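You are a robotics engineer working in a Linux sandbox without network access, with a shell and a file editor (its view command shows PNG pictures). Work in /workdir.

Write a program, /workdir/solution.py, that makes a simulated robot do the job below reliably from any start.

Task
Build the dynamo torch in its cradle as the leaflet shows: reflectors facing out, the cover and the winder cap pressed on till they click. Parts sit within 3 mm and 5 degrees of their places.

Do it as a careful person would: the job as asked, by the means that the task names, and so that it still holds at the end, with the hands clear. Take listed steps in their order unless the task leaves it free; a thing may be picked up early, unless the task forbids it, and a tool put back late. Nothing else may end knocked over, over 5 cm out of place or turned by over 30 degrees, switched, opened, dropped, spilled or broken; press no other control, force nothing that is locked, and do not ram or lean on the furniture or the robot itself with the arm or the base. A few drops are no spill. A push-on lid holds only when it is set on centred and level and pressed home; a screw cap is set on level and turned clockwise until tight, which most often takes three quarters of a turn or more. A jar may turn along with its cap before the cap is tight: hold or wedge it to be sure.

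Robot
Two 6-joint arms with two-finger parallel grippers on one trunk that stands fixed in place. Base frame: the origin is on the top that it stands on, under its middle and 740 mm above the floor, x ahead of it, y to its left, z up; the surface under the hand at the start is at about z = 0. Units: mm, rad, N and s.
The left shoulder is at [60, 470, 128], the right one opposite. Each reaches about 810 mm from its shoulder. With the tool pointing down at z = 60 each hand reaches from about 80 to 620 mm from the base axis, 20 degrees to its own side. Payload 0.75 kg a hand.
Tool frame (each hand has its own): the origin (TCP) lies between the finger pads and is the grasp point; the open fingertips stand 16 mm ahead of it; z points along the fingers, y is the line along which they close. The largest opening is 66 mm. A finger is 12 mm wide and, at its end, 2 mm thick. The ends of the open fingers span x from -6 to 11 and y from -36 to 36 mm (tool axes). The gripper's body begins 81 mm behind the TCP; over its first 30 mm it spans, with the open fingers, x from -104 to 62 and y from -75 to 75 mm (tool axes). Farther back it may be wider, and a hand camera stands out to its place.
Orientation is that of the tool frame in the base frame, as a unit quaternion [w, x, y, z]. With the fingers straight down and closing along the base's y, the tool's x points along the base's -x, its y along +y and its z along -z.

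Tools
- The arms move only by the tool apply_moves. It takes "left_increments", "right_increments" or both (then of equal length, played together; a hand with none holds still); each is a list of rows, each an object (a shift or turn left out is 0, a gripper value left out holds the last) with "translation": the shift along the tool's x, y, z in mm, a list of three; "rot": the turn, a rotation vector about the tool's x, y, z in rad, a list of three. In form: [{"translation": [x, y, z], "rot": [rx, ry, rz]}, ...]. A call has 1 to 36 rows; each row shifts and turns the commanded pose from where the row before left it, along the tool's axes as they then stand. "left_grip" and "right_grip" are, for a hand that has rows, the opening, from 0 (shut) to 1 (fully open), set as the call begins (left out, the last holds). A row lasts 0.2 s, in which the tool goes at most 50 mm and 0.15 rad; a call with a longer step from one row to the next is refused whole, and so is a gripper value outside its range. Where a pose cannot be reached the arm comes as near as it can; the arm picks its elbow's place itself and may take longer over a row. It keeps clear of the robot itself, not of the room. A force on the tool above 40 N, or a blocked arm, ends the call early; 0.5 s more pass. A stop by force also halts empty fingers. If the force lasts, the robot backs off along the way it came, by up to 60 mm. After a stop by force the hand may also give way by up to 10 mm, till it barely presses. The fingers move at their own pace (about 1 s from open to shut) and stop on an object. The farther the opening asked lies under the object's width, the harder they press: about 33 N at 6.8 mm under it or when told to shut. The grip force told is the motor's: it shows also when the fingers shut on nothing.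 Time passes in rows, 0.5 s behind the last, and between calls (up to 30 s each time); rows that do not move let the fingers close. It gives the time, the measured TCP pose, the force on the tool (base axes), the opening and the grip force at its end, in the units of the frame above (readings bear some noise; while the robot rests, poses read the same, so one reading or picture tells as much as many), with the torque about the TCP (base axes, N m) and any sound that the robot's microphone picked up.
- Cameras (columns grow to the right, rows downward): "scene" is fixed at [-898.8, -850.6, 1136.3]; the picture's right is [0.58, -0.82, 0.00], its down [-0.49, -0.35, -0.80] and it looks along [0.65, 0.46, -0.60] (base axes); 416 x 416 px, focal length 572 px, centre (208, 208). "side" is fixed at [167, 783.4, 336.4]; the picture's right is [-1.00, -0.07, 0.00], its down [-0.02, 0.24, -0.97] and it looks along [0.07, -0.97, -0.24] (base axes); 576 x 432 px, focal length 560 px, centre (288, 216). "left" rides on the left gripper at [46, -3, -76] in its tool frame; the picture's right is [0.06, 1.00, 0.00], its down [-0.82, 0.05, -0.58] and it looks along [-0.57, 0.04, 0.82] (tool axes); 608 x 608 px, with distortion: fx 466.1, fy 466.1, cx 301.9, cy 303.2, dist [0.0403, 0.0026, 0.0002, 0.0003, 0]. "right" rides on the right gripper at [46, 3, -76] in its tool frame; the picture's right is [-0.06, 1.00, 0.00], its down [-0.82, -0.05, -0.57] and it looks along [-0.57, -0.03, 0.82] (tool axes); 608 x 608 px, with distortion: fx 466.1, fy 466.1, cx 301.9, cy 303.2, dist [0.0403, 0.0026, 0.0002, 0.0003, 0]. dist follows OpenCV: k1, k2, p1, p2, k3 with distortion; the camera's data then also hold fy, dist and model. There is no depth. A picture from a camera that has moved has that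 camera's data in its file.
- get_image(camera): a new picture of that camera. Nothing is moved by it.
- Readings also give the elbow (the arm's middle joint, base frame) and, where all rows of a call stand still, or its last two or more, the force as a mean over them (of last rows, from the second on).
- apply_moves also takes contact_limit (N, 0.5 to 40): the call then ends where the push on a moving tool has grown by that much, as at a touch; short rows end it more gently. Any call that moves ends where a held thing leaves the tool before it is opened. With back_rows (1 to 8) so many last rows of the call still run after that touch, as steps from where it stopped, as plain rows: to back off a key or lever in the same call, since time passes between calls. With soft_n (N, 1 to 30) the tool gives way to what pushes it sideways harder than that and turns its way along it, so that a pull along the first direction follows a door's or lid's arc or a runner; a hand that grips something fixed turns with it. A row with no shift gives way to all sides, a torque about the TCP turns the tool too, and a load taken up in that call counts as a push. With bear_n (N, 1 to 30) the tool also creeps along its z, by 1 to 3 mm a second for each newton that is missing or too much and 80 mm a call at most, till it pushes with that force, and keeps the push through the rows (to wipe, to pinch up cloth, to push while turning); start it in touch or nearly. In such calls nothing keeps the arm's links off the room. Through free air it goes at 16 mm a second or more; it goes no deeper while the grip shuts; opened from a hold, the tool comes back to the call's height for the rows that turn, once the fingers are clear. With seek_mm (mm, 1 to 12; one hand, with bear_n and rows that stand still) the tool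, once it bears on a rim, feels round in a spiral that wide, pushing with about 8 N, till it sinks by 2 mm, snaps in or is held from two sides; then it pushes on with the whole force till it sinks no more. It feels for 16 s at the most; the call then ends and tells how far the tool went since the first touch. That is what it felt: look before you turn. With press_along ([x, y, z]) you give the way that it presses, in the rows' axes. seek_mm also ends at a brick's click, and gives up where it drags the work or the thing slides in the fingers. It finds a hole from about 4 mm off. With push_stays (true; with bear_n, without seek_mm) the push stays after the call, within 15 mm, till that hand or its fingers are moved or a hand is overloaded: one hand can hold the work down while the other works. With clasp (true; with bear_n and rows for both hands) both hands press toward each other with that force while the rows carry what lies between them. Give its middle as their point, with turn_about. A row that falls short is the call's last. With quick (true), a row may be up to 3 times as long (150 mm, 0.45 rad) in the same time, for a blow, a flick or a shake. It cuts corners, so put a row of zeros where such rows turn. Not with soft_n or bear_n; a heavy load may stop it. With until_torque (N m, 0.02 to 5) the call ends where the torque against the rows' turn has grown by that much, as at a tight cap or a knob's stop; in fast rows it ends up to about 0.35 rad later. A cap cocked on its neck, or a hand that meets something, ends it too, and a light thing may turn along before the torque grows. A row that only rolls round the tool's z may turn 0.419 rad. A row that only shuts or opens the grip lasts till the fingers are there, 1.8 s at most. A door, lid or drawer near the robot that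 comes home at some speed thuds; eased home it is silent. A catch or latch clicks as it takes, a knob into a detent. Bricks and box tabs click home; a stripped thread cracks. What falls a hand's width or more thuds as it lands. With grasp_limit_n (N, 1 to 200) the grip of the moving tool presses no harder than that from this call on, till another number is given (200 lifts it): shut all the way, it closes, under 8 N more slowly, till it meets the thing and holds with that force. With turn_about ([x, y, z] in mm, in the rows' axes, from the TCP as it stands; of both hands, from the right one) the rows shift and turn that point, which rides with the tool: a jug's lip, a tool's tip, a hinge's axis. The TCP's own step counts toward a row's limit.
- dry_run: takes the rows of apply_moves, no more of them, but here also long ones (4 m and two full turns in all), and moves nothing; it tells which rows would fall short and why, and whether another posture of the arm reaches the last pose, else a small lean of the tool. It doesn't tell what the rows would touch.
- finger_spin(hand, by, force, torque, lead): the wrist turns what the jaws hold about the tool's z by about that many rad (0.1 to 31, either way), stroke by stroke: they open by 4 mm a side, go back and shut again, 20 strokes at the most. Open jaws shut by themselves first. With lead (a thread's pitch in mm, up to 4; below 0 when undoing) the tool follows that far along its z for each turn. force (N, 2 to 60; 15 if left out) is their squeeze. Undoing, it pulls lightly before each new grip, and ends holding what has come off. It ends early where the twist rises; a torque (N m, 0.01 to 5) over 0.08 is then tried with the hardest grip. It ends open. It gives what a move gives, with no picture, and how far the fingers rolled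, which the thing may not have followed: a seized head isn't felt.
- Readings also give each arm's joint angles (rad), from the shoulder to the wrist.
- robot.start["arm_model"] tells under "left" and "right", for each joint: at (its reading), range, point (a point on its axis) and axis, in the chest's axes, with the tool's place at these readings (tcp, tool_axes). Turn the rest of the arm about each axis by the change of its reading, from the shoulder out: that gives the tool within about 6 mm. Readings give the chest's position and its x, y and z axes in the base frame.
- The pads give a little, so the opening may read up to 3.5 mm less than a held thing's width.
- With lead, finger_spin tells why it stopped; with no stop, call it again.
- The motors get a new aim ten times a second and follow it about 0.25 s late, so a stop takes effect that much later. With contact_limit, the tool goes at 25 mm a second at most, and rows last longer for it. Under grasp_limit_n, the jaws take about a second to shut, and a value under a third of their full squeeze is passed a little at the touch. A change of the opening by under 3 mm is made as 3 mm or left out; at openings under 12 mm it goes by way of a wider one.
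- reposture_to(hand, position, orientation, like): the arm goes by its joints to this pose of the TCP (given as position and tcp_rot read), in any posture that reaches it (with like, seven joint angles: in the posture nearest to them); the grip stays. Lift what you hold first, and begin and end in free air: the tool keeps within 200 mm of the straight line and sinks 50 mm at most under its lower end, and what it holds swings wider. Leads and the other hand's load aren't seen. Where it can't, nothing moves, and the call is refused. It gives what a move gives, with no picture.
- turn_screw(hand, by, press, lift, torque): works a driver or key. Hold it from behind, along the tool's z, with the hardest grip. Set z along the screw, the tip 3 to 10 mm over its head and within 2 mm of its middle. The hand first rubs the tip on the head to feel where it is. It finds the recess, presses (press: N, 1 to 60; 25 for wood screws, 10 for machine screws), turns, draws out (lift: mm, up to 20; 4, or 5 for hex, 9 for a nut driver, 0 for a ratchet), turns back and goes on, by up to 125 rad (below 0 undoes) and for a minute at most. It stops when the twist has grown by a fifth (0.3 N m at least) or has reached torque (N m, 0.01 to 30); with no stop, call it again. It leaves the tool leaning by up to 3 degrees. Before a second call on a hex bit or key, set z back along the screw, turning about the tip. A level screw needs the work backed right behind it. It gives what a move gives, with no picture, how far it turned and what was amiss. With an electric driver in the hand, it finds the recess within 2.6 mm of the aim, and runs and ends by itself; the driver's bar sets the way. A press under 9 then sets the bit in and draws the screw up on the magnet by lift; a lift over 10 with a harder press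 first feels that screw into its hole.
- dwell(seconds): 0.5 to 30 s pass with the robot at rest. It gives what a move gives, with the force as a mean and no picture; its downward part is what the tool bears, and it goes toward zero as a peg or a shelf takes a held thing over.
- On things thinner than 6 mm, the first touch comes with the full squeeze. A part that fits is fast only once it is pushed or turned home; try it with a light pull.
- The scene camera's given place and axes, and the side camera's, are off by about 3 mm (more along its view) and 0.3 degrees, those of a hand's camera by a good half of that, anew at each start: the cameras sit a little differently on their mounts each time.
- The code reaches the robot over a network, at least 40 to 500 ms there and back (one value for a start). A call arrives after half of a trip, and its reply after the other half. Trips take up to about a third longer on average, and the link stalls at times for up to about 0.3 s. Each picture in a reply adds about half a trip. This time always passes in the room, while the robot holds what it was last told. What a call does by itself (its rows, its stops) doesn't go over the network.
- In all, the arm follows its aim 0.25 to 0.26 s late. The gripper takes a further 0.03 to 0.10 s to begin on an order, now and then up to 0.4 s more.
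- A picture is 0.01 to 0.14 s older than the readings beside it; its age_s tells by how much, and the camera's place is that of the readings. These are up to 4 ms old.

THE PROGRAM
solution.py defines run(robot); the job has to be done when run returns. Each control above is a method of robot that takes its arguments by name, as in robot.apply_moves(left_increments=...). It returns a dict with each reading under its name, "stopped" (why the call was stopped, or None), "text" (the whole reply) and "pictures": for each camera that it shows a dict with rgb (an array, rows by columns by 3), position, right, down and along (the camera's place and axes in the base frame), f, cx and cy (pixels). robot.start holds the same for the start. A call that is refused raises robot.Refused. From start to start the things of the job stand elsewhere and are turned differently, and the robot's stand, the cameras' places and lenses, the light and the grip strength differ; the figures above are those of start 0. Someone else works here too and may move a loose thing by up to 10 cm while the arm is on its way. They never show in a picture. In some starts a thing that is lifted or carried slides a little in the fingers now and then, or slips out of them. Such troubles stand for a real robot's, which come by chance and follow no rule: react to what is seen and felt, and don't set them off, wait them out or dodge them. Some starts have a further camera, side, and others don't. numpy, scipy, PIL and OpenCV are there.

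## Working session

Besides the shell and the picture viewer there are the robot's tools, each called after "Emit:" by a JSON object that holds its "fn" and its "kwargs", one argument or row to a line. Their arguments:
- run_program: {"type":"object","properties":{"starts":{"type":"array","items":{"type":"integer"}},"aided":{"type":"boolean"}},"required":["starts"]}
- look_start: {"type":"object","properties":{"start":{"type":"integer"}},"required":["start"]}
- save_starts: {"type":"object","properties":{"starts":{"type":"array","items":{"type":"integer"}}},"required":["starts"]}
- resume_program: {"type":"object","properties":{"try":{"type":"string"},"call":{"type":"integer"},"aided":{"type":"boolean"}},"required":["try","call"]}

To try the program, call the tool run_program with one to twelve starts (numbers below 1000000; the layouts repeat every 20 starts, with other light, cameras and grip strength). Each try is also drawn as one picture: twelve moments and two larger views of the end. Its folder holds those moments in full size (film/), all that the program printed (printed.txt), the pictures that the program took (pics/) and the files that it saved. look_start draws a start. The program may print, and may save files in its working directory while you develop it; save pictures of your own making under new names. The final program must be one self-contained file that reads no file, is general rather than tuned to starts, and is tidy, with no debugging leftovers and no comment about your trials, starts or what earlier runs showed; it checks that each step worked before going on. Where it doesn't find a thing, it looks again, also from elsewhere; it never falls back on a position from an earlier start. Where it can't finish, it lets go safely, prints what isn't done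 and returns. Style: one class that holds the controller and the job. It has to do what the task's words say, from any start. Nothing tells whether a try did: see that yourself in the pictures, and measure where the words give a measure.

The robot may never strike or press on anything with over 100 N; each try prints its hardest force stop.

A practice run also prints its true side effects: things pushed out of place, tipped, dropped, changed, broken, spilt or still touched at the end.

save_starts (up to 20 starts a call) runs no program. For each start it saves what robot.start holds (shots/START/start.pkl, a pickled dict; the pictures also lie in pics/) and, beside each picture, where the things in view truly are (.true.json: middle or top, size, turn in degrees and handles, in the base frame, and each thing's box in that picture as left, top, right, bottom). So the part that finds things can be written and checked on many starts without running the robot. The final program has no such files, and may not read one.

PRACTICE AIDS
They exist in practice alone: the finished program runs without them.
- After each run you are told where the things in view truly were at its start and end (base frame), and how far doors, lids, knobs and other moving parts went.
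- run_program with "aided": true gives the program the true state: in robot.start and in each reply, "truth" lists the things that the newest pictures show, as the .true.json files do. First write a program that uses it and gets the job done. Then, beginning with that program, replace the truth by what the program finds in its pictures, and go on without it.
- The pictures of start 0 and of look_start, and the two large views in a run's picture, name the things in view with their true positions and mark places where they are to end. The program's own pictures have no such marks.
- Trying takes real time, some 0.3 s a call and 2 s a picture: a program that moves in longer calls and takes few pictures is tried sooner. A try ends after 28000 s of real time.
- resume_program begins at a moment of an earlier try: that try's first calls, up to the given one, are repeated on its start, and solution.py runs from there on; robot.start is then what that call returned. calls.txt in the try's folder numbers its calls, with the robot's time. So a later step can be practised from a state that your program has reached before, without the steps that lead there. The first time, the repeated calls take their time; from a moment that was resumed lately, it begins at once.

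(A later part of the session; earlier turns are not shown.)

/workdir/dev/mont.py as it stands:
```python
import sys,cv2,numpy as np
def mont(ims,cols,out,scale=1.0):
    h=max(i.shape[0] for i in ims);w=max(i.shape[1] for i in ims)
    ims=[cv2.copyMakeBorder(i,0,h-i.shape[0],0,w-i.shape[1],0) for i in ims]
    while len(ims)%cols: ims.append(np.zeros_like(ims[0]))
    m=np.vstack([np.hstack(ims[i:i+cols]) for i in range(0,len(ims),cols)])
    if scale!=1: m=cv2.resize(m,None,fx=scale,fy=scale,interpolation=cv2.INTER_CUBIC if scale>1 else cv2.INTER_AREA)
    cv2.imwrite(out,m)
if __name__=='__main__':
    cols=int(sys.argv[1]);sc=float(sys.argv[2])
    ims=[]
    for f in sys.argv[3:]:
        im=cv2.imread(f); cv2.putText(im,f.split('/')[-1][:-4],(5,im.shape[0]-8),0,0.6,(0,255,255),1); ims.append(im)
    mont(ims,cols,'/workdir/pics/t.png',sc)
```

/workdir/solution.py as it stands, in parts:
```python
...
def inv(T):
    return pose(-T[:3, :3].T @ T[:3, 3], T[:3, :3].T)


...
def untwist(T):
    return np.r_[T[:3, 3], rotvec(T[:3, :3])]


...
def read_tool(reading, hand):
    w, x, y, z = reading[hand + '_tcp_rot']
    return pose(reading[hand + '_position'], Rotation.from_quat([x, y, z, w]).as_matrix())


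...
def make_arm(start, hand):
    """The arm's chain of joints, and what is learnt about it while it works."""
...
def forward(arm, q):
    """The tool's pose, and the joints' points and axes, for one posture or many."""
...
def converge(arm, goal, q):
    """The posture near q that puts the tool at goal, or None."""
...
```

```bash
cd /workdir; ls runs/006_start2; cat > dev/m1.py <<'E'
import pickle,numpy as np,sys
np.set_printoptions(precision=1, suppress=True, linewidth=200,formatter={'float':lambda x:'%6.1f'%x})
d=pickle.load(open(sys.argv[1]+'/rec.pkl','rb'));M=d['extra']['moves']
for h,n,q0,goal,q,aim,head,sag in M[int(sys.argv[2]):int(sys.argv[3])]:
    print(h[0],'%2d'%n,'want',np.clip((goal-q0)*1e3,-99,99),'err',(q-goal)*1e3,'lag',(aim-q)*1e3)
E
python3 dev/m1.py runs/006_start2 6 44
```

```text
calls.txt
film
film.png
pics
printed.txt
rec.pkl
solution.py
l  5 want [ -99.0  -99.0   99.0  -75.9   99.0  -99.0] err [   4.9  -13.3  -14.5   -1.1   11.7    3.4] lag [  -8.9   -8.7    7.5   -2.9   -3.7   -9.4]
l  5 want [ -30.5   99.0  -99.0   -4.1  -58.4  -31.3] err [   0.2  -10.4    7.2   -4.1   -3.9   -8.3] lag [  -4.2    6.4  -30.2    0.1    1.9    2.3]
l  8 want [  99.0  -20.3   99.0  -26.3  -99.0   99.0] err [  -1.2    2.8   -7.6   -3.0   -6.3    4.5] lag [   5.2  -24.8    0.6   -1.0    4.3    1.5]
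l  2 want [   1.2    9.3   17.0    3.0  -15.2   -4.5] err [  -1.4    2.2   -5.3    5.4    3.6   -4.4] lag [   6.2   -8.2    3.6    0.7   -1.2   -4.7]
l  1 want [   1.4   -2.2    5.3   -5.4   -3.6    4.4] err [   0.2   -3.7    4.4   -2.8   -4.5    1.8] lag [   5.6  -21.8   -2.4   -2.9    4.4    4.2]
l  1 want [  -0.2    3.7   -4.4    2.8    4.5   -1.8] err [   0.4   -2.6    3.5    1.5    4.7   -0.4] lag [   5.4   -2.3  -20.5    2.8    8.3   -6.8]
l  1 want [  -0.4    2.6   -3.5   -1.5   -4.7    0.4] err [   2.2    2.6   -3.0   -6.7    1.6   -1.9] lag [   3.6   -5.7  -16.4    2.0   -1.9   -5.3]
l  1 want [  -2.2   -2.6    3.0    6.7   -1.6    1.9] err [   2.7   -0.8   -3.7    3.9   -0.6   -1.5] lag [  -5.0  -22.1    2.4    4.0   -0.8    6.6]
l  1 want [  -2.7    0.8    3.7   -3.9    0.6    1.5] err [   2.8    0.1   -5.6   -0.8    2.7    1.3] lag [  -7.0  -23.0    6.9   -2.0   -4.1    4.8]
l  1 want [  -2.8   -0.1    5.6    0.8   -2.7   -1.3] err [   3.0   -2.7    2.8   -6.0    4.0    0.4] lag [  -9.2  -20.2    2.4    3.2   -4.9   -7.2]
l  1 want [  -3.0    2.7   -2.8    6.0   -4.0   -0.4] err [  -2.3   -1.7    3.1    4.1    0.7   -2.7] lag [  -6.0   -2.7  -15.9    1.6   -4.5   -4.1]
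l  1 want [   2.3   14.2    5.9   -4.1  -22.2    2.7] err [  -3.0   -1.6   -0.3   -5.5    1.4    0.2] lag [   4.3   -1.6    1.3    0.4   -5.6    4.7]
l  1 want [   3.0    1.6    0.3    5.5   -1.4   -0.2] err [  -2.0    3.1    1.3    2.1   -3.3    2.7] lag [   5.5   -5.1   -0.3    4.6   -1.9    2.2]
l  1 want [   2.0   -3.1   -1.3   -2.1    3.3   -2.7] err [  -1.1   -1.6    1.8    2.8    3.6   -4.7] lag [   5.9  -20.6  -16.6   -5.6    3.5   -2.5]
l  1 want [   1.1    1.6   -1.8   -2.8   -3.6    4.7] err [   0.6    2.5   -0.9   -6.8   -0.4    4.6] lag [   4.3   -5.6  -15.2    2.1   -5.0    3.4]
l  1 want [  -0.6   -2.5    0.9    6.8    0.4   -4.6] err [   0.6   -0.6   -1.0    1.9   -4.5    1.5] lag [   4.2  -22.2  -15.0    6.2   -0.9   -8.7]
l  1 want [  -0.6    0.6    1.0   -1.9    4.5   -1.5] err [   0.6   -2.8   -1.2    6.8    2.8   -5.4] lag [   4.3  -20.1  -14.8   -8.1    2.1   -2.8]
l  1 want [  -0.6    2.8    1.2   -6.8   -2.8    5.4] err [   1.8    0.6   -0.2   -2.9   -4.3    1.5] lag [   3.0   -5.0    0.7   -3.2   -2.8    6.1]
l  1 want [  -1.8   -0.6    0.2    2.9    4.3   -1.5] err [   1.4    2.1    1.0    4.4    6.3   -5.2] lag [  -3.8   -6.5   -0.4   -0.4   -0.4   -0.3]
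l 12 want [  99.0   99.0  -99.0  -99.0   99.0   99.0] err [   0.9    2.9   -7.4   -1.6    5.6    0.3] lag [   3.1   -6.9  -15.6   -2.4    2.4    5.7]
l 40 want [ -82.3  -99.0   99.0   87.6  -99.0  -99.0] err [   0.9   -2.5  -11.2    4.6    4.8   -0.3] lag [  -4.9  -19.5    4.2   -0.6   -6.8   -5.7]
l 12 want [ -99.0   99.0  -99.0   99.0   99.0   99.0] err [   3.3    3.5  -14.3   -7.1   12.5    0.8] lag [  -7.3   -7.5   -8.7   11.1   -4.5    5.2]
l 12 want [  99.0  -99.0   11.4  -99.0  -47.6   99.0] err [   1.4   -2.1   -5.5   -4.2   -1.7    3.2] lag [   2.6  -19.9   -1.5    0.2   -0.3    2.8]
l 16 want [ -60.9   99.0  -99.0    6.7   99.0   99.0] err [   5.4    4.4   -6.8   -0.1    8.8    0.2] lag [  -9.4   -8.4  -16.2    4.1   -0.8    5.8]
l  1 want [  -5.4    4.0   15.4    0.1  -25.8   -0.3] err [   0.0    0.4   -4.2    2.2   -1.9    2.1] lag [  -7.8   -7.5    2.0    1.8   -6.2    3.9]
l  1 want [  -0.0   -0.4    4.2   -2.2    1.9   -2.1] err [  -4.1    0.3    4.5    1.4   -2.3   -1.7] lag [  -3.7   -7.4   -3.8   -5.3    5.5   -4.5]
l  1 want [   4.1   -0.3   -4.5   -1.4    2.3    1.7] err [  -3.9    3.7   -2.0   -5.0    5.2    1.3] lag [   4.1  -10.7  -16.5    0.1   -0.4    5.7]
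l  1 want [   3.9   -3.7    2.0    5.0   -5.2   -1.3] err [  -4.8    3.8   -2.6    2.1   -0.5   -0.2] lag [   7.8  -29.2    1.6    4.5   -8.3   -5.7]
l  1 want [   4.8   -3.8    2.6   -2.1    0.5    0.2] err [  -3.1    2.6   -1.0    2.2   -7.2   -2.9] lag [   9.4  -30.6    1.8   -5.1   -1.6   -3.0]
l  1 want [   3.1   -2.6    1.0   -2.2    7.2    2.9] err [   2.6    0.8   -0.0   -4.2   -2.1   -2.7] lag [   5.8  -30.7    0.8   -0.2    3.6    8.9]
l  1 want [  -2.6    7.9    8.2    4.2  -14.8    2.7] err [   1.9   -7.2    3.3    0.8   -4.4    4.6] lag [  -3.3   -5.2   -1.8    5.7   -2.7    3.5]
l  1 want [  -1.9    7.2   -3.3   -0.8    4.4   -4.6] err [   2.4    1.3   -1.6    7.0    6.6   -4.0] lag [  -5.1   -8.7  -15.3   -0.5   -0.6   -3.1]
l  1 want [  -2.4   -1.3    1.6   -7.0   -6.6    4.0] err [   2.5    1.6    0.2   -3.5   -5.0    7.1] lag [  -6.9  -28.0    0.1    1.5   -3.6    0.6]
l  1 want [  -2.5   -1.6   -0.2    3.5    5.0   -7.1] err [  -2.1    2.7   -0.1    7.7    1.9   -2.6] lag [  -4.0  -30.2    0.4    0.7    2.9   -6.7]
l  1 want [   2.1   -2.7    0.1   -7.7   -1.9    2.6] err [  -2.4    2.0    1.9    0.6    0.6   -1.5] lag [   5.7  -31.4   -1.6   -5.6   -7.1    6.1]
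l  1 want [   2.4   -2.0   -1.9   -0.6   -0.6    1.5] err [  -1.6    0.6    0.7   -4.2   -2.6    1.4] lag [   6.6  -31.4  -16.6   -0.7   -3.8    4.2]
l  1 want [   1.6   -0.6   -0.7    4.2    2.6   -1.4] err [  -1.2   -0.9   -1.8    1.4    5.2   -7.0] lag [   7.3  -29.9  -14.1    1.2   -2.1   -0.4]
l  1 want [   1.2    0.9    1.8   -1.4   -5.2    7.0] err [  -0.8   -0.9   -2.1   -1.3   -5.9    0.9] lag [   7.7  -29.9    1.7   -5.1   -4.6    8.6]
```

```bash
cd /workdir; cat > dev/m2.py <<'E'
import pickle,numpy as np,sys
sys.path.insert(0,'/workdir')
import solution as S
np.set_printoptions(precision=1, suppress=True, linewidth=200,formatter={'float':lambda x:'%6.2f'%x})
d=pickle.load(open(sys.argv[1]+'/rec.pkl','rb'))
a=S.make_arm(d['start'],'left');D=[];E=[]
for name,kw,r in d['calls']:
    if isinstance(r,str) or 'left_position' not in r: continue
    q=np.array(r['left_joint angles'])[a.real];T=S.read_tool(r,'left')
    D.append(S.converge(a,T,q)-q);E.append(S.untwist(S.inv(S.forward(a,q)[0])@T))
D=np.array(D)*1e3;E=np.array(E)*[1,1,1,1e3,1e3,1e3];print(D.mean(0),D.std(0));print(E.mean(0),E.std(0));print(D[20:30])
# task-space: wanted vs got for short moves
for s in (2,7,14,18):
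  d=pickle.load(open(f'runs/006_start{s}/rec.pkl','rb'))
  for hand in ('left','right'):
    a=S.make_arm(d['start'],hand);W=[];Q=[];R=[]
    for h,n,q0,goal,q,aim,head,sag in d['extra']['moves']:
        if h!=hand: continue
        if n<=2: W.append(S.untwist(S.inv(S.forward(a,goal)[0]@S.TIPS)@S.forward(a,q)[0]@S.TIPS)*[1,1,1,1e3,1e3,1e3]);Q.append(np.r_[goal-q0,q-goal]*1e3)
        else: R.append(np.r_[aim-q,head])
    Q=np.array(Q);R=np.array(R)
    print(s,hand,'tip err',np.std(W,0),'overshoot',np.mean(Q[:,6:]*np.sign(Q[:,:6]),0))
    print('     long: half width',np.array([(R[R[:,6+j]>0,j].mean()-R[R[:,6+j]<0,j].mean())*500 for j in range(6)]),'mid',np.array([(R[R[:,6+j]>0,j].mean()+R[R[:,6+j]<0,j].mean())*500 for j in range(6)]))
E
python3 dev/m2.py runs/006_start2
```

```text
[ -0.05  -0.11   0.27  -0.49   0.81  -1.08] [  0.60   0.76   0.92   0.78   1.43   1.14]
[  0.14   0.16   0.01  -0.52   0.93   1.06] [  0.25   0.20   0.21   1.02   1.22   1.21]
[[ -0.27  -0.56   0.30   0.26   0.75  -0.48]
 [ -0.50  -0.32   0.82  -0.98  -0.29   1.00]
 [ -0.02  -0.71   2.15  -0.34  -1.53  -0.61]
 [  0.12   0.18   0.22  -0.01   0.81   1.20]
 [  0.29   1.33  -0.38  -0.21   2.02   0.34]
 [ -0.03  -1.63   1.97  -2.13  -1.21   0.26]
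 [ -0.72  -1.01   0.57   0.26  -0.05   0.15]
 [ -0.73   0.63   0.18  -0.13   1.23   0.64]
 [  0.24  -1.04   0.68  -1.40   1.17   0.19]
 [ -0.11   0.08  -0.02  -1.07  -1.84   0.55]]
2 left tip err [  1.08   1.15   1.05   4.78   3.85   3.89] overshoot [ -1.16   0.08  -0.38   1.25   1.72   1.59]
     long: half width [  6.82   6.75  10.51   2.54   1.54   6.96] mid [ -0.47 -10.48  -9.32   1.40  -0.45  -0.26]
2 right tip err [  0.99   1.82   3.95   7.71   4.29   4.25] overshoot [ -1.73  -4.31  -3.06   1.07  -1.80   0.68]
     long: half width [ 27.60  64.47  62.17  10.57  70.02  21.48] mid [ 21.79  36.07  45.06  -6.07 -69.34 -12.40]
7 left tip err [  0.89   1.32   0.91   5.30   4.10   4.37] overshoot [ -0.69  -0.86   0.31   2.69   2.52   1.69]
     long: half width [  5.84   7.55   8.56   1.84   2.63   5.70] mid [ -0.08 -12.99 -10.45   0.53   0.98   0.78]
7 right tip err [  1.03   1.23   1.13   5.35   4.09   3.97] overshoot [ -1.03  -0.49   0.79   1.83   4.33   0.36]
     long: half width [  6.26   8.38   8.58   2.66   2.52   6.61] mid [  0.13 -12.31  -9.91   0.30   1.26  -0.41]
14 left tip err [  0.99   1.01   0.80   4.80   4.23   3.52] overshoot [ -0.73  -0.26   0.06   1.28   2.49   0.61]
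     long: half width [  6.44   6.68   9.35   3.15   3.12   7.36] mid [ -0.29 -11.04  -9.65   0.39   0.35  -0.01]
14 right tip err [  1.05   1.15   0.76   4.75   3.79   5.02] overshoot [ -0.98  -0.57  -1.54   2.52   2.09   0.68]
     long: half width [  5.40   7.69  12.23   2.16   3.78   5.37] mid [ -0.03 -10.36 -13.26   0.53   3.22   0.74]
18 left tip err [  0.84   1.44   1.53   6.63   3.51   4.04] overshoot [ -0.32  -0.98   0.29   1.10   3.30   0.17]
     long: half width [  5.54   7.62   9.18   3.49   2.41   8.00] mid [ -0.74 -13.37  -9.73   0.94   0.69  -2.02]
18 right tip err [  1.12   1.25   1.68   5.26   4.64   4.14] overshoot [ -0.72  -1.19   0.46   1.79   3.78   2.08]
     long: half width [  6.14   7.10   6.08   2.54   1.63   7.43] mid [ -0.32 -13.72 -10.33   0.85  -0.14  -0.03]
```

```bash
cd /workdir; cat > dev/m3.py <<'E'
import pickle,numpy as np,sys
sys.path.insert(0,'/workdir')
import solution as S
np.set_printoptions(precision=2, suppress=True, linewidth=200)
for s in (2,7,14,18):
  d=pickle.load(open(f'runs/006_start{s}/rec.pkl','rb'))
  A={h:S.make_arm(d['start'],h) for h in('left','right')}
  for i,(h,n,q0,goal,q,aim,head,sag) in enumerate(d['extra']['moves']):
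    if abs(q-goal).max()>0.03: print(s,i,h,n,'from',S.forward(A[h],q0)[0][:3,3],q0,'to',S.forward(A[h],goal)[0][:3,3],goal,'err',q-goal)
  t0=0;T={}
  for i,(name,kw,r) in enumerate(d['calls']):
    if isinstance(r,str): print(name,r);continue
    if 'time' in r:
        T.setdefault(name,[]).append((r['time']-t0,len(kw.get('left_increments',kw.get('right_increments',[])))));t0=r['time']
        ex=[l for l in r['text'].split('\n') if not l.startswith(('left','right','time','chest'))]
        if ex: print(i,name,ex)
  print({k:np.mean(v,0) for k,v in T.items()})
E
python3 dev/m3.py | cut -c1-330 | head -50
```

```text
2 111 right 2 from [  16.7 -308.5   67.9] [ 1.83 -0.51  2.61 -0.    1.02  1.85] to [  15.86 -313.85   56.33] [ 1.85 -0.49  2.64  0.    0.99  1.85] err [-0.01 -0.03 -0.03 -0.    0.04 -0.  ]
2 112 right 2 from [  16.6 -309.7   67.5] [ 1.84 -0.52  2.62 -0.    1.02  1.84] to [  15.86 -313.85   56.33] [ 1.85 -0.49  2.64  0.    0.99  1.85] err [-0.01 -0.03 -0.03 -0.    0.04 -0.  ]
2 113 right 2 from [  16.6 -309.7   67.5] [ 1.84 -0.52  2.62 -0.    1.02  1.84] to [  15.86 -313.85   56.33] [ 1.85 -0.49  2.64  0.    0.99  1.85] err [-0.01 -0.03 -0.03 -0.    0.04 -0.  ]
2 114 right 2 from [  16.6 -309.7   67.5] [ 1.84 -0.52  2.62 -0.    1.02  1.84] to [  15.86 -313.85   56.33] [ 1.85 -0.49  2.64  0.    0.99  1.85] err [-0.01 -0.03 -0.03 -0.    0.04 -0.  ]
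2 115 right 2 from [  16.6 -309.7   67.5] [ 1.84 -0.52  2.62 -0.    1.02  1.84] to [  15.86 -313.85   56.33] [ 1.85 -0.49  2.64  0.    0.99  1.85] err [-0.01 -0.03 -0.03 -0.    0.04 -0.  ]
2 116 right 2 from [  16.6 -309.7   67.5] [ 1.84 -0.52  2.62 -0.    1.02  1.84] to [  15.86 -313.85   56.33] [ 1.85 -0.49  2.64  0.    0.99  1.85] err [-0.01 -0.03 -0.03 -0.    0.04 -0.  ]
2 117 right 2 from [  16.6 -309.7   67.5] [ 1.84 -0.52  2.62 -0.    1.02  1.84] to [  15.86 -313.85   56.33] [ 1.85 -0.49  2.64  0.    0.99  1.85] err [-0.01 -0.03 -0.03 -0.    0.04 -0.  ]
2 118 right 2 from [  16.6 -309.7   67.5] [ 1.84 -0.52  2.62 -0.    1.02  1.84] to [  15.86 -313.85   56.33] [ 1.85 -0.49  2.64  0.    0.99  1.85] err [-0.01 -0.03 -0.03 -0.    0.04 -0.  ]
2 119 right 3 from [  16.6 -309.7   67.5] [ 1.84 -0.52  2.62 -0.    1.02  1.84] to [  15.86 -313.85   50.33] [ 1.85 -0.47  2.65  0.    0.96  1.85] err [-0.01 -0.05 -0.04 -0.    0.07 -0.  ]
2 120 right 3 from [  16.6 -309.7   67.5] [ 1.84 -0.52  2.62 -0.    1.02  1.84] to [  15.86 -313.85   50.33] [ 1.85 -0.47  2.65  0.    0.96  1.85] err [-0.01 -0.05 -0.04 -0.    0.07 -0.  ]
2 121 right 3 from [  16.6 -309.7   67.5] [ 1.84 -0.52  2.62 -0.    1.02  1.84] to [  15.86 -313.85   50.33] [ 1.85 -0.47  2.65  0.    0.96  1.85] err [-0.01 -0.05 -0.04 -0.    0.07 -0.  ]
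2 122 right 3 from [  16.6 -309.7   67.5] [ 1.84 -0.52  2.62 -0.    1.02  1.84] to [  15.86 -313.85   50.33] [ 1.85 -0.47  2.65  0.    0.96  1.85] err [-0.01 -0.05 -0.04 -0.    0.07 -0.  ]
2 123 right 3 from [  16.6 -309.7   67.5] [ 1.84 -0.52  2.62 -0.    1.02  1.84] to [  15.86 -313.85   50.33] [ 1.85 -0.47  2.65  0.    0.96  1.85] err [-0.01 -0.05 -0.04 -0.    0.07 -0.  ]
2 124 right 3 from [  16.6 -309.7   67.5] [ 1.84 -0.52  2.62 -0.    1.02  1.84] to [  15.86 -313.85   50.33] [ 1.85 -0.47  2.65  0.    0.96  1.85] err [-0.01 -0.05 -0.04 -0.    0.07 -0.  ]
2 125 right 3 from [  16.6 -309.7   67.5] [ 1.84 -0.52  2.62 -0.    1.02  1.84] to [  15.86 -313.85   50.33] [ 1.85 -0.47  2.65  0.    0.96  1.85] err [-0.01 -0.05 -0.04 -0.    0.07  0.  ]
2 126 right 3 from [  16.2 -310.1   67.8] [ 1.84 -0.52  2.62 -0.    1.03  1.85] to [  15.86 -313.85   50.33] [ 1.85 -0.47  2.65  0.    0.96  1.85] err [-0.01 -0.05 -0.04 -0.    0.06  0.  ]
2 127 right 11 from [  16.6 -310.3   68.2] [ 1.84 -0.52  2.62 -0.    1.03  1.85] to [  14.12 -323.05   51.93] [ 2.19 -0.69  2.8  -0.31  0.87  1.11] err [-0.29  0.13 -0.17  0.26  0.13  0.63]
{'reposture_to': array([1.14, 0.  ]), 'apply_moves': array([1.77, 5.31])}
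{'reposture_to': array([1.55, 0.  ]), 'apply_moves': array([2.13, 6.07])}
{'reposture_to': array([1.94, 0.  ]), 'apply_moves': array([2.45, 6.66])}
{'reposture_to': array([0.85, 0.  ]), 'apply_moves': array([1.65, 5.31])}
```

```bash
cd /workdir; cp solution.py dev/sol006.py; cat > dev/load.py <<'E'
import pickle,numpy as np,cv2,sys
sys.path.insert(0,'/workdir/dev')
from mont import mont
np.set_printoptions(precision=2, suppress=True, linewidth=190)
def load(run): return pickle.load(open('/workdir/runs/'+run+'/rec.pkl','rb'))
def getpic(d,i):
    (c,p),=d['calls'][i][2]['pictures'].items();p=dict(p);p['rgb']=cv2.imdecode(p['rgb'],1);return p
def bgr(rgb,g=0.75): return np.ascontiguousarray((255*(rgb[:,:,::-1]/255.)**g).astype(np.uint8))
def crop(im,c,r,k):
    M=np.array([[k,0,k*(r-c[0])],[0,k,k*(r-c[1])]],float);return cv2.warpAffine(im,M,(int(2*r*k),)*2,flags=cv2.INTER_CUBIC)
E
cat > dev/v4.py <<'E'
from load import *
ims=[]
r=int(sys.argv[1]);n=int(sys.argv[2])
for name in sys.argv[3:]:
  got=[]
  for s in (2,7,14,18):
    d=load(f'006_start{s}')
    got+=[bgr(getpic(d,i)['rgb'],0.55 if name in('refl','torch w') else 0.85) for tag,h,i,q,o in d['extra']['log'] if tag.startswith(name)]
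  for j in np.linspace(0,len(got)-1,n).astype(int): ims.append(crop(got[j],(303,187),r,150/r))
mont(ims,6,'/workdir/pics/t.png')
E
cd dev; python3 v4.py 100 6 refl cell dynamo small drive "winder c"
```

```text
(no output)
```

View /workdir/pics/t.png

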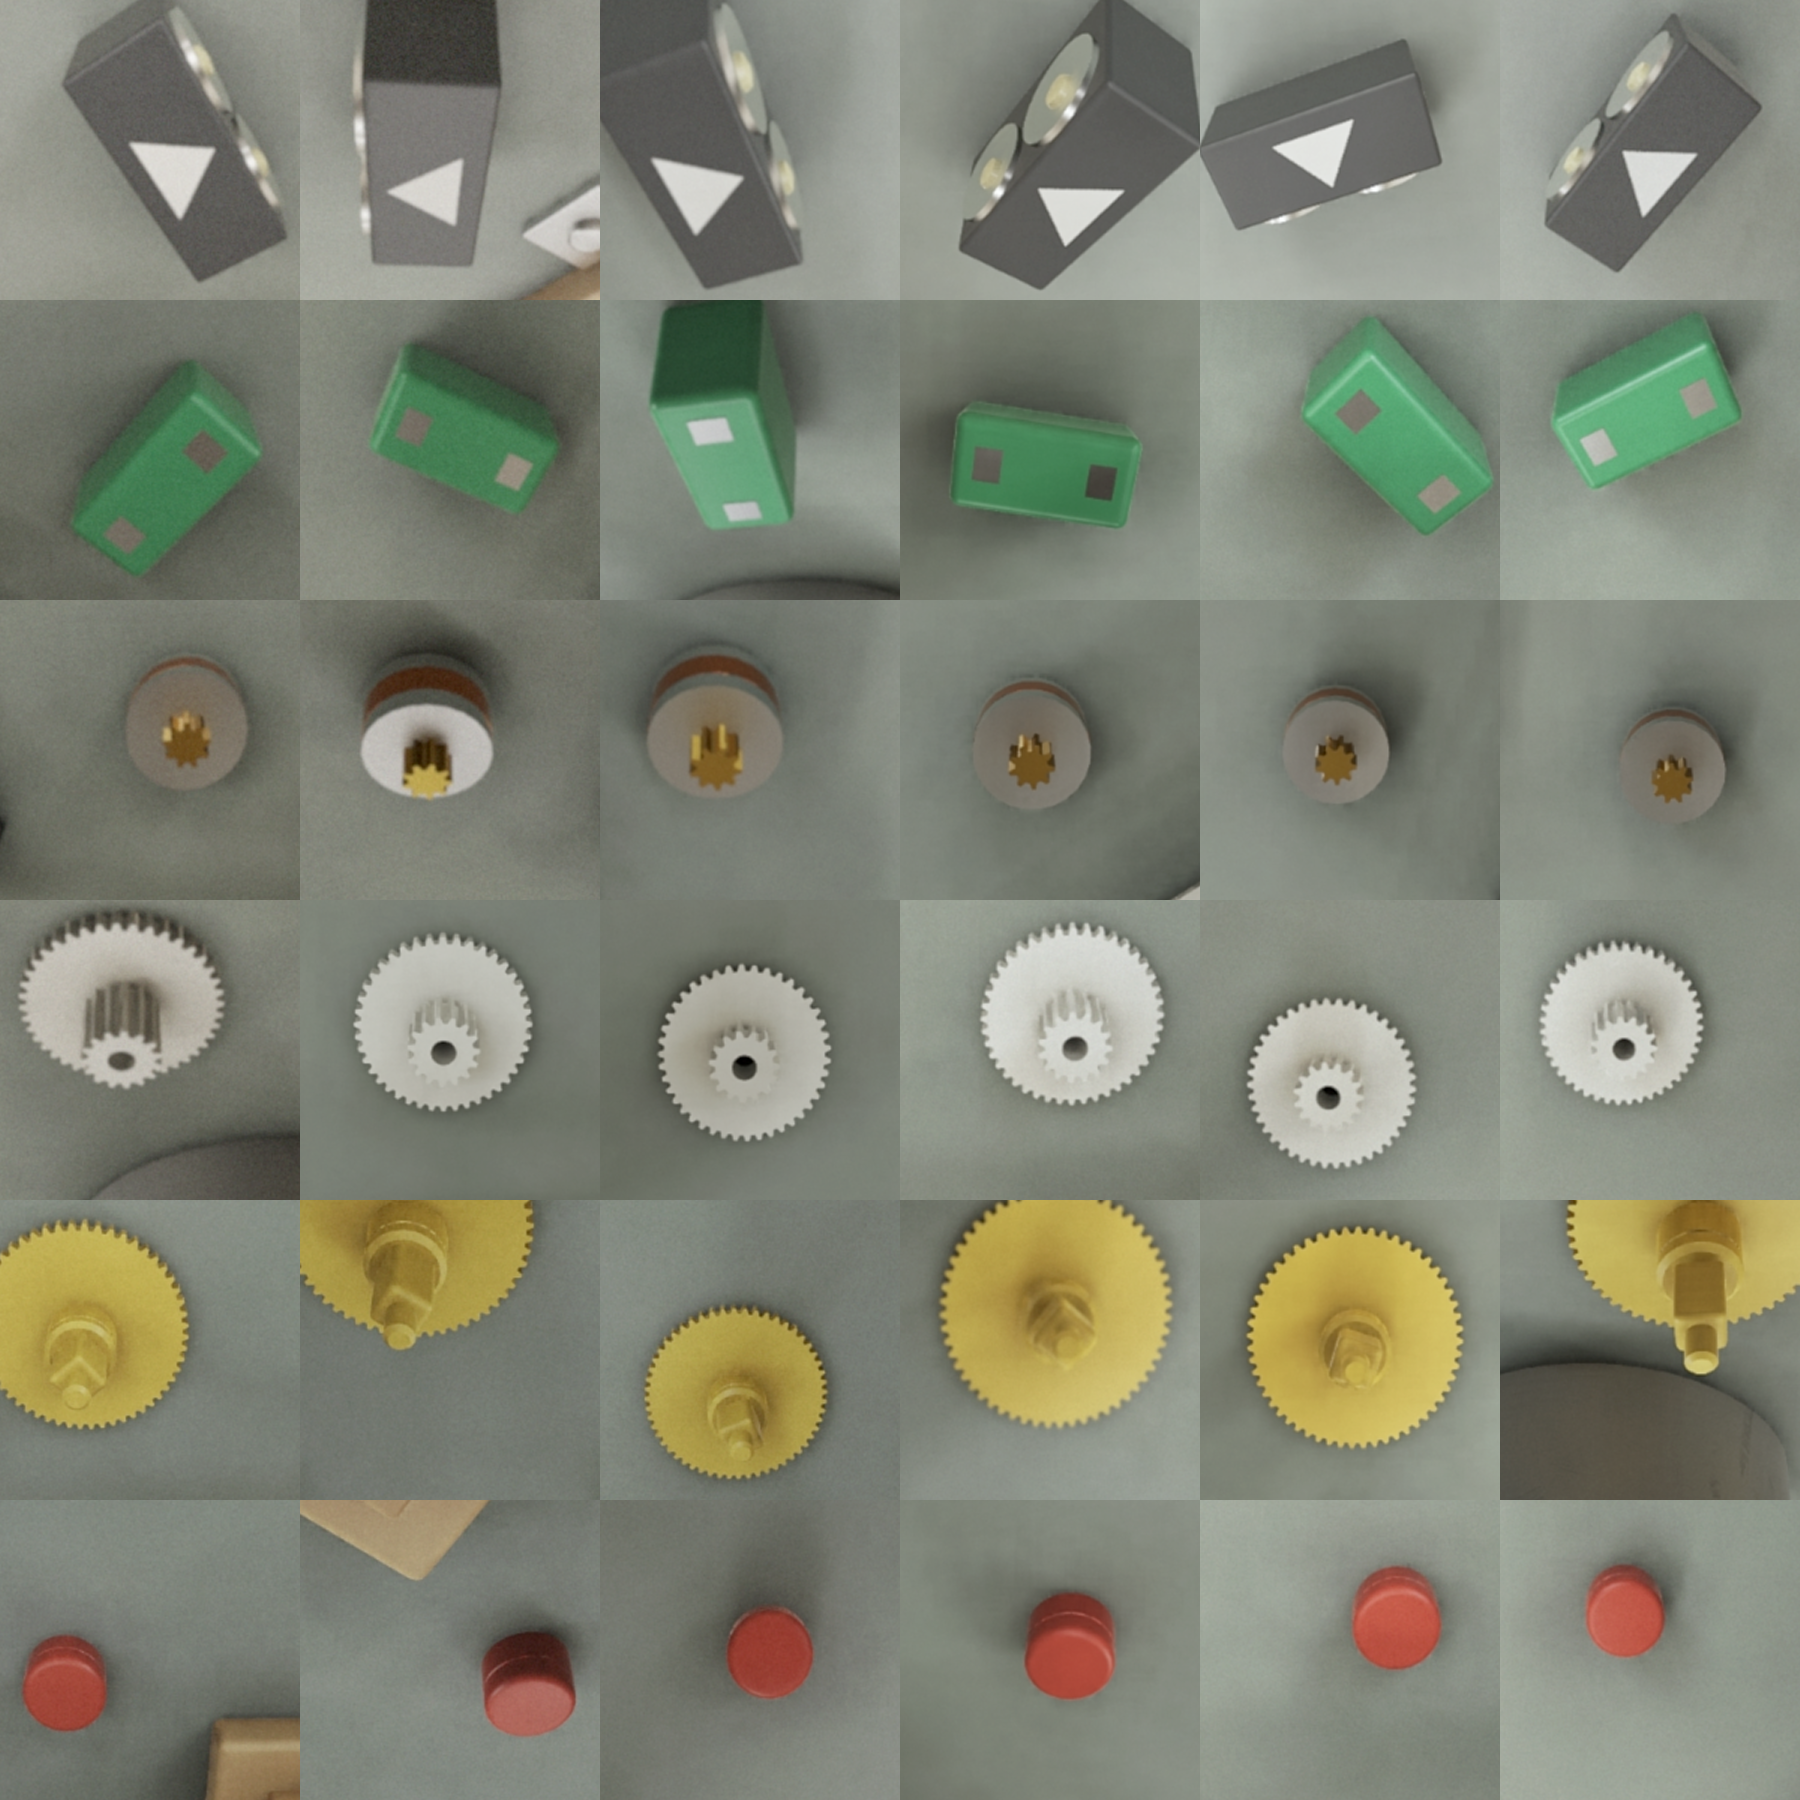

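```bash
cd /workdir/dev; cat > v5.py <<'E'
from load import *
ims=[]
for name,n in (('torch w',4),('torch c',8)):
  got=[]
  for s in (2,7,14,18):
    d=load(f'006_start{s}')
    got+=[bgr(getpic(d,i)['rgb'],0.55 if name in('refl','torch w') else 0.85) for tag,h,i,q,o in d['extra']['log'] if tag.startswith(name)]
  for j in np.linspace(0,len(got)-1,n).astype(int): ims.append(crop(got[j],(303,187),150,1.5) if n==4 else crop(got[j],(303,225),225,1))
mont(ims,4,'/workdir/pics/t.png')
E
python3 v5.py
```

```text
(no output)
```

View /workdir/pics/t.png

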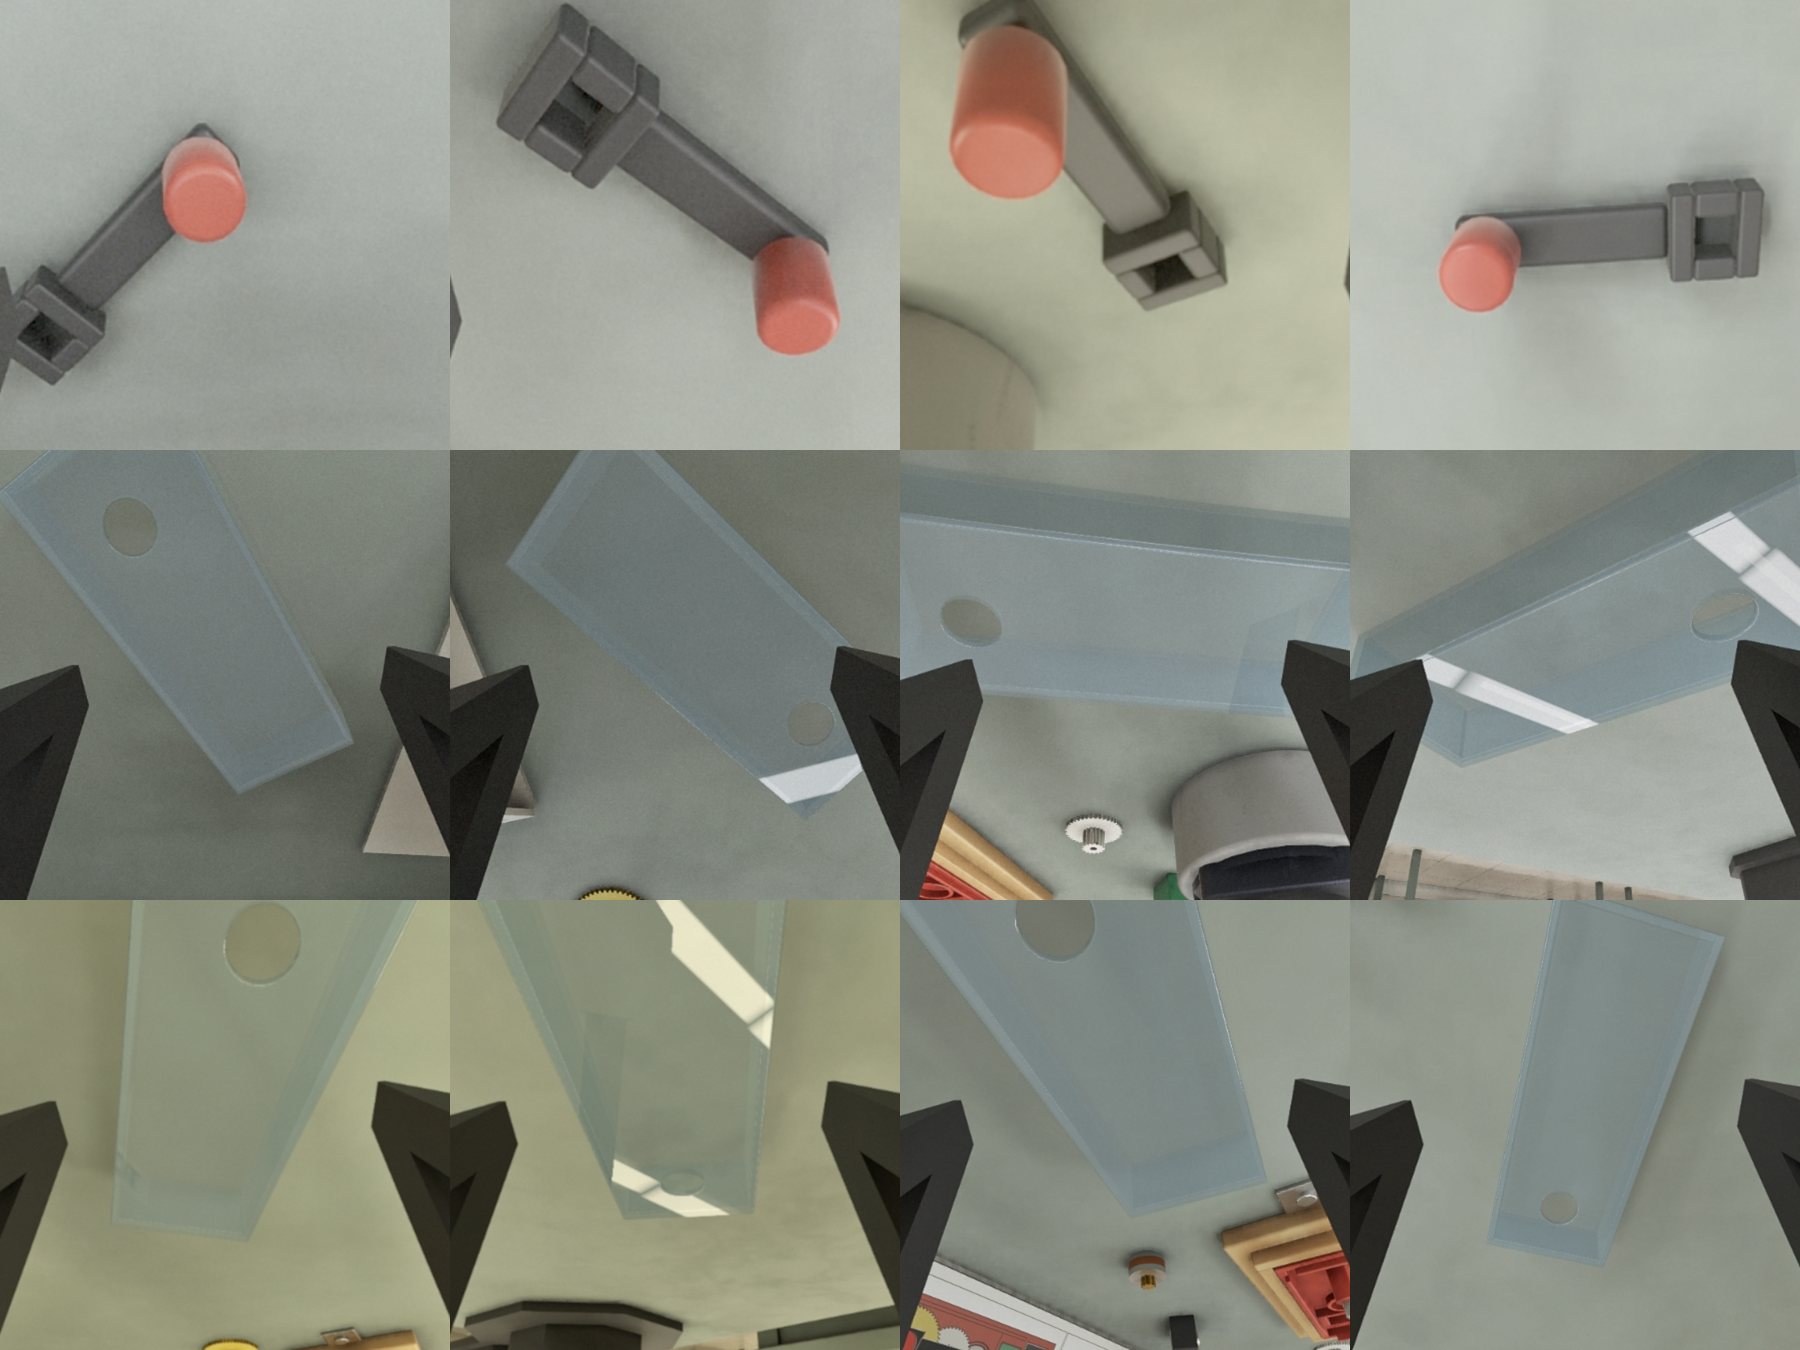

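```bash
cd /workdir/dev; cat > v6.py <<'E'
from load import *
ims=[]
def feat(rgb):
    L=np.log(cv2.GaussianBlur(rgb.astype(np.float32),(0,0),1.0)+6)
    return np.dstack([L[...,0]-L[...,1],L[...,2]-L[...,1],L[...,1]])
for s in (2,7,14,18):
    d=load(f'006_start{s}')
    for hand in('left','right'):
        out=[]
        for tag,h,i,q,o in d['extra']['log']:
            if h!=hand: continue
            F=feat(getpic(d,i)['rgb'])[:200:4,::4].reshape(-1,3);out.append(np.median(F,0))
        out=np.array(out);print(s,hand,np.median(out,0),'iqr',np.percentile(out,80,0)-np.percentile(out,20,0))
    sv=[i for tag,h,i,q,o in d['extra']['log'] if tag=='survey']
    for i in {2:[2,10],7:[5,8],14:[6,12],18:[1,9]}[s]:
        rgb=getpic(d,sv[i])['rgb'];F=feat(rgb);m=np.median(F[:200].reshape(-1,3),0)
        F=F-m
        ims.append(bgr(rgb,0.9));ims.append(np.clip(128+np.dstack([F[...,1]*600,F[...,2]*60,F[...,0]*600]),0,255).astype(np.uint8))
mont(ims,4,'/workdir/pics/t.png',0.7)
E
python3 v6.py
```

```text
2 left [-0.02 -0.12  4.69] iqr [0.01 0.02 0.1 ]
2 right [-0.05 -0.08  4.82] iqr [0.01 0.02 0.16]
7 left [-0.05 -0.08  4.86] iqr [0.01 0.01 0.2 ]
7 right [-0.04 -0.08  4.92] iqr [0.01 0.03 0.19]
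14 left [-0.05 -0.1   4.85] iqr [0.01 0.02 0.15]
14 right [-0.01 -0.25  5.05] iqr [0.   0.01 0.2 ]
18 left [-0.05 -0.09  4.9 ] iqr [0.01 0.01 0.17]
18 right [-0.05 -0.09  4.93] iqr [0.   0.01 0.19]
```

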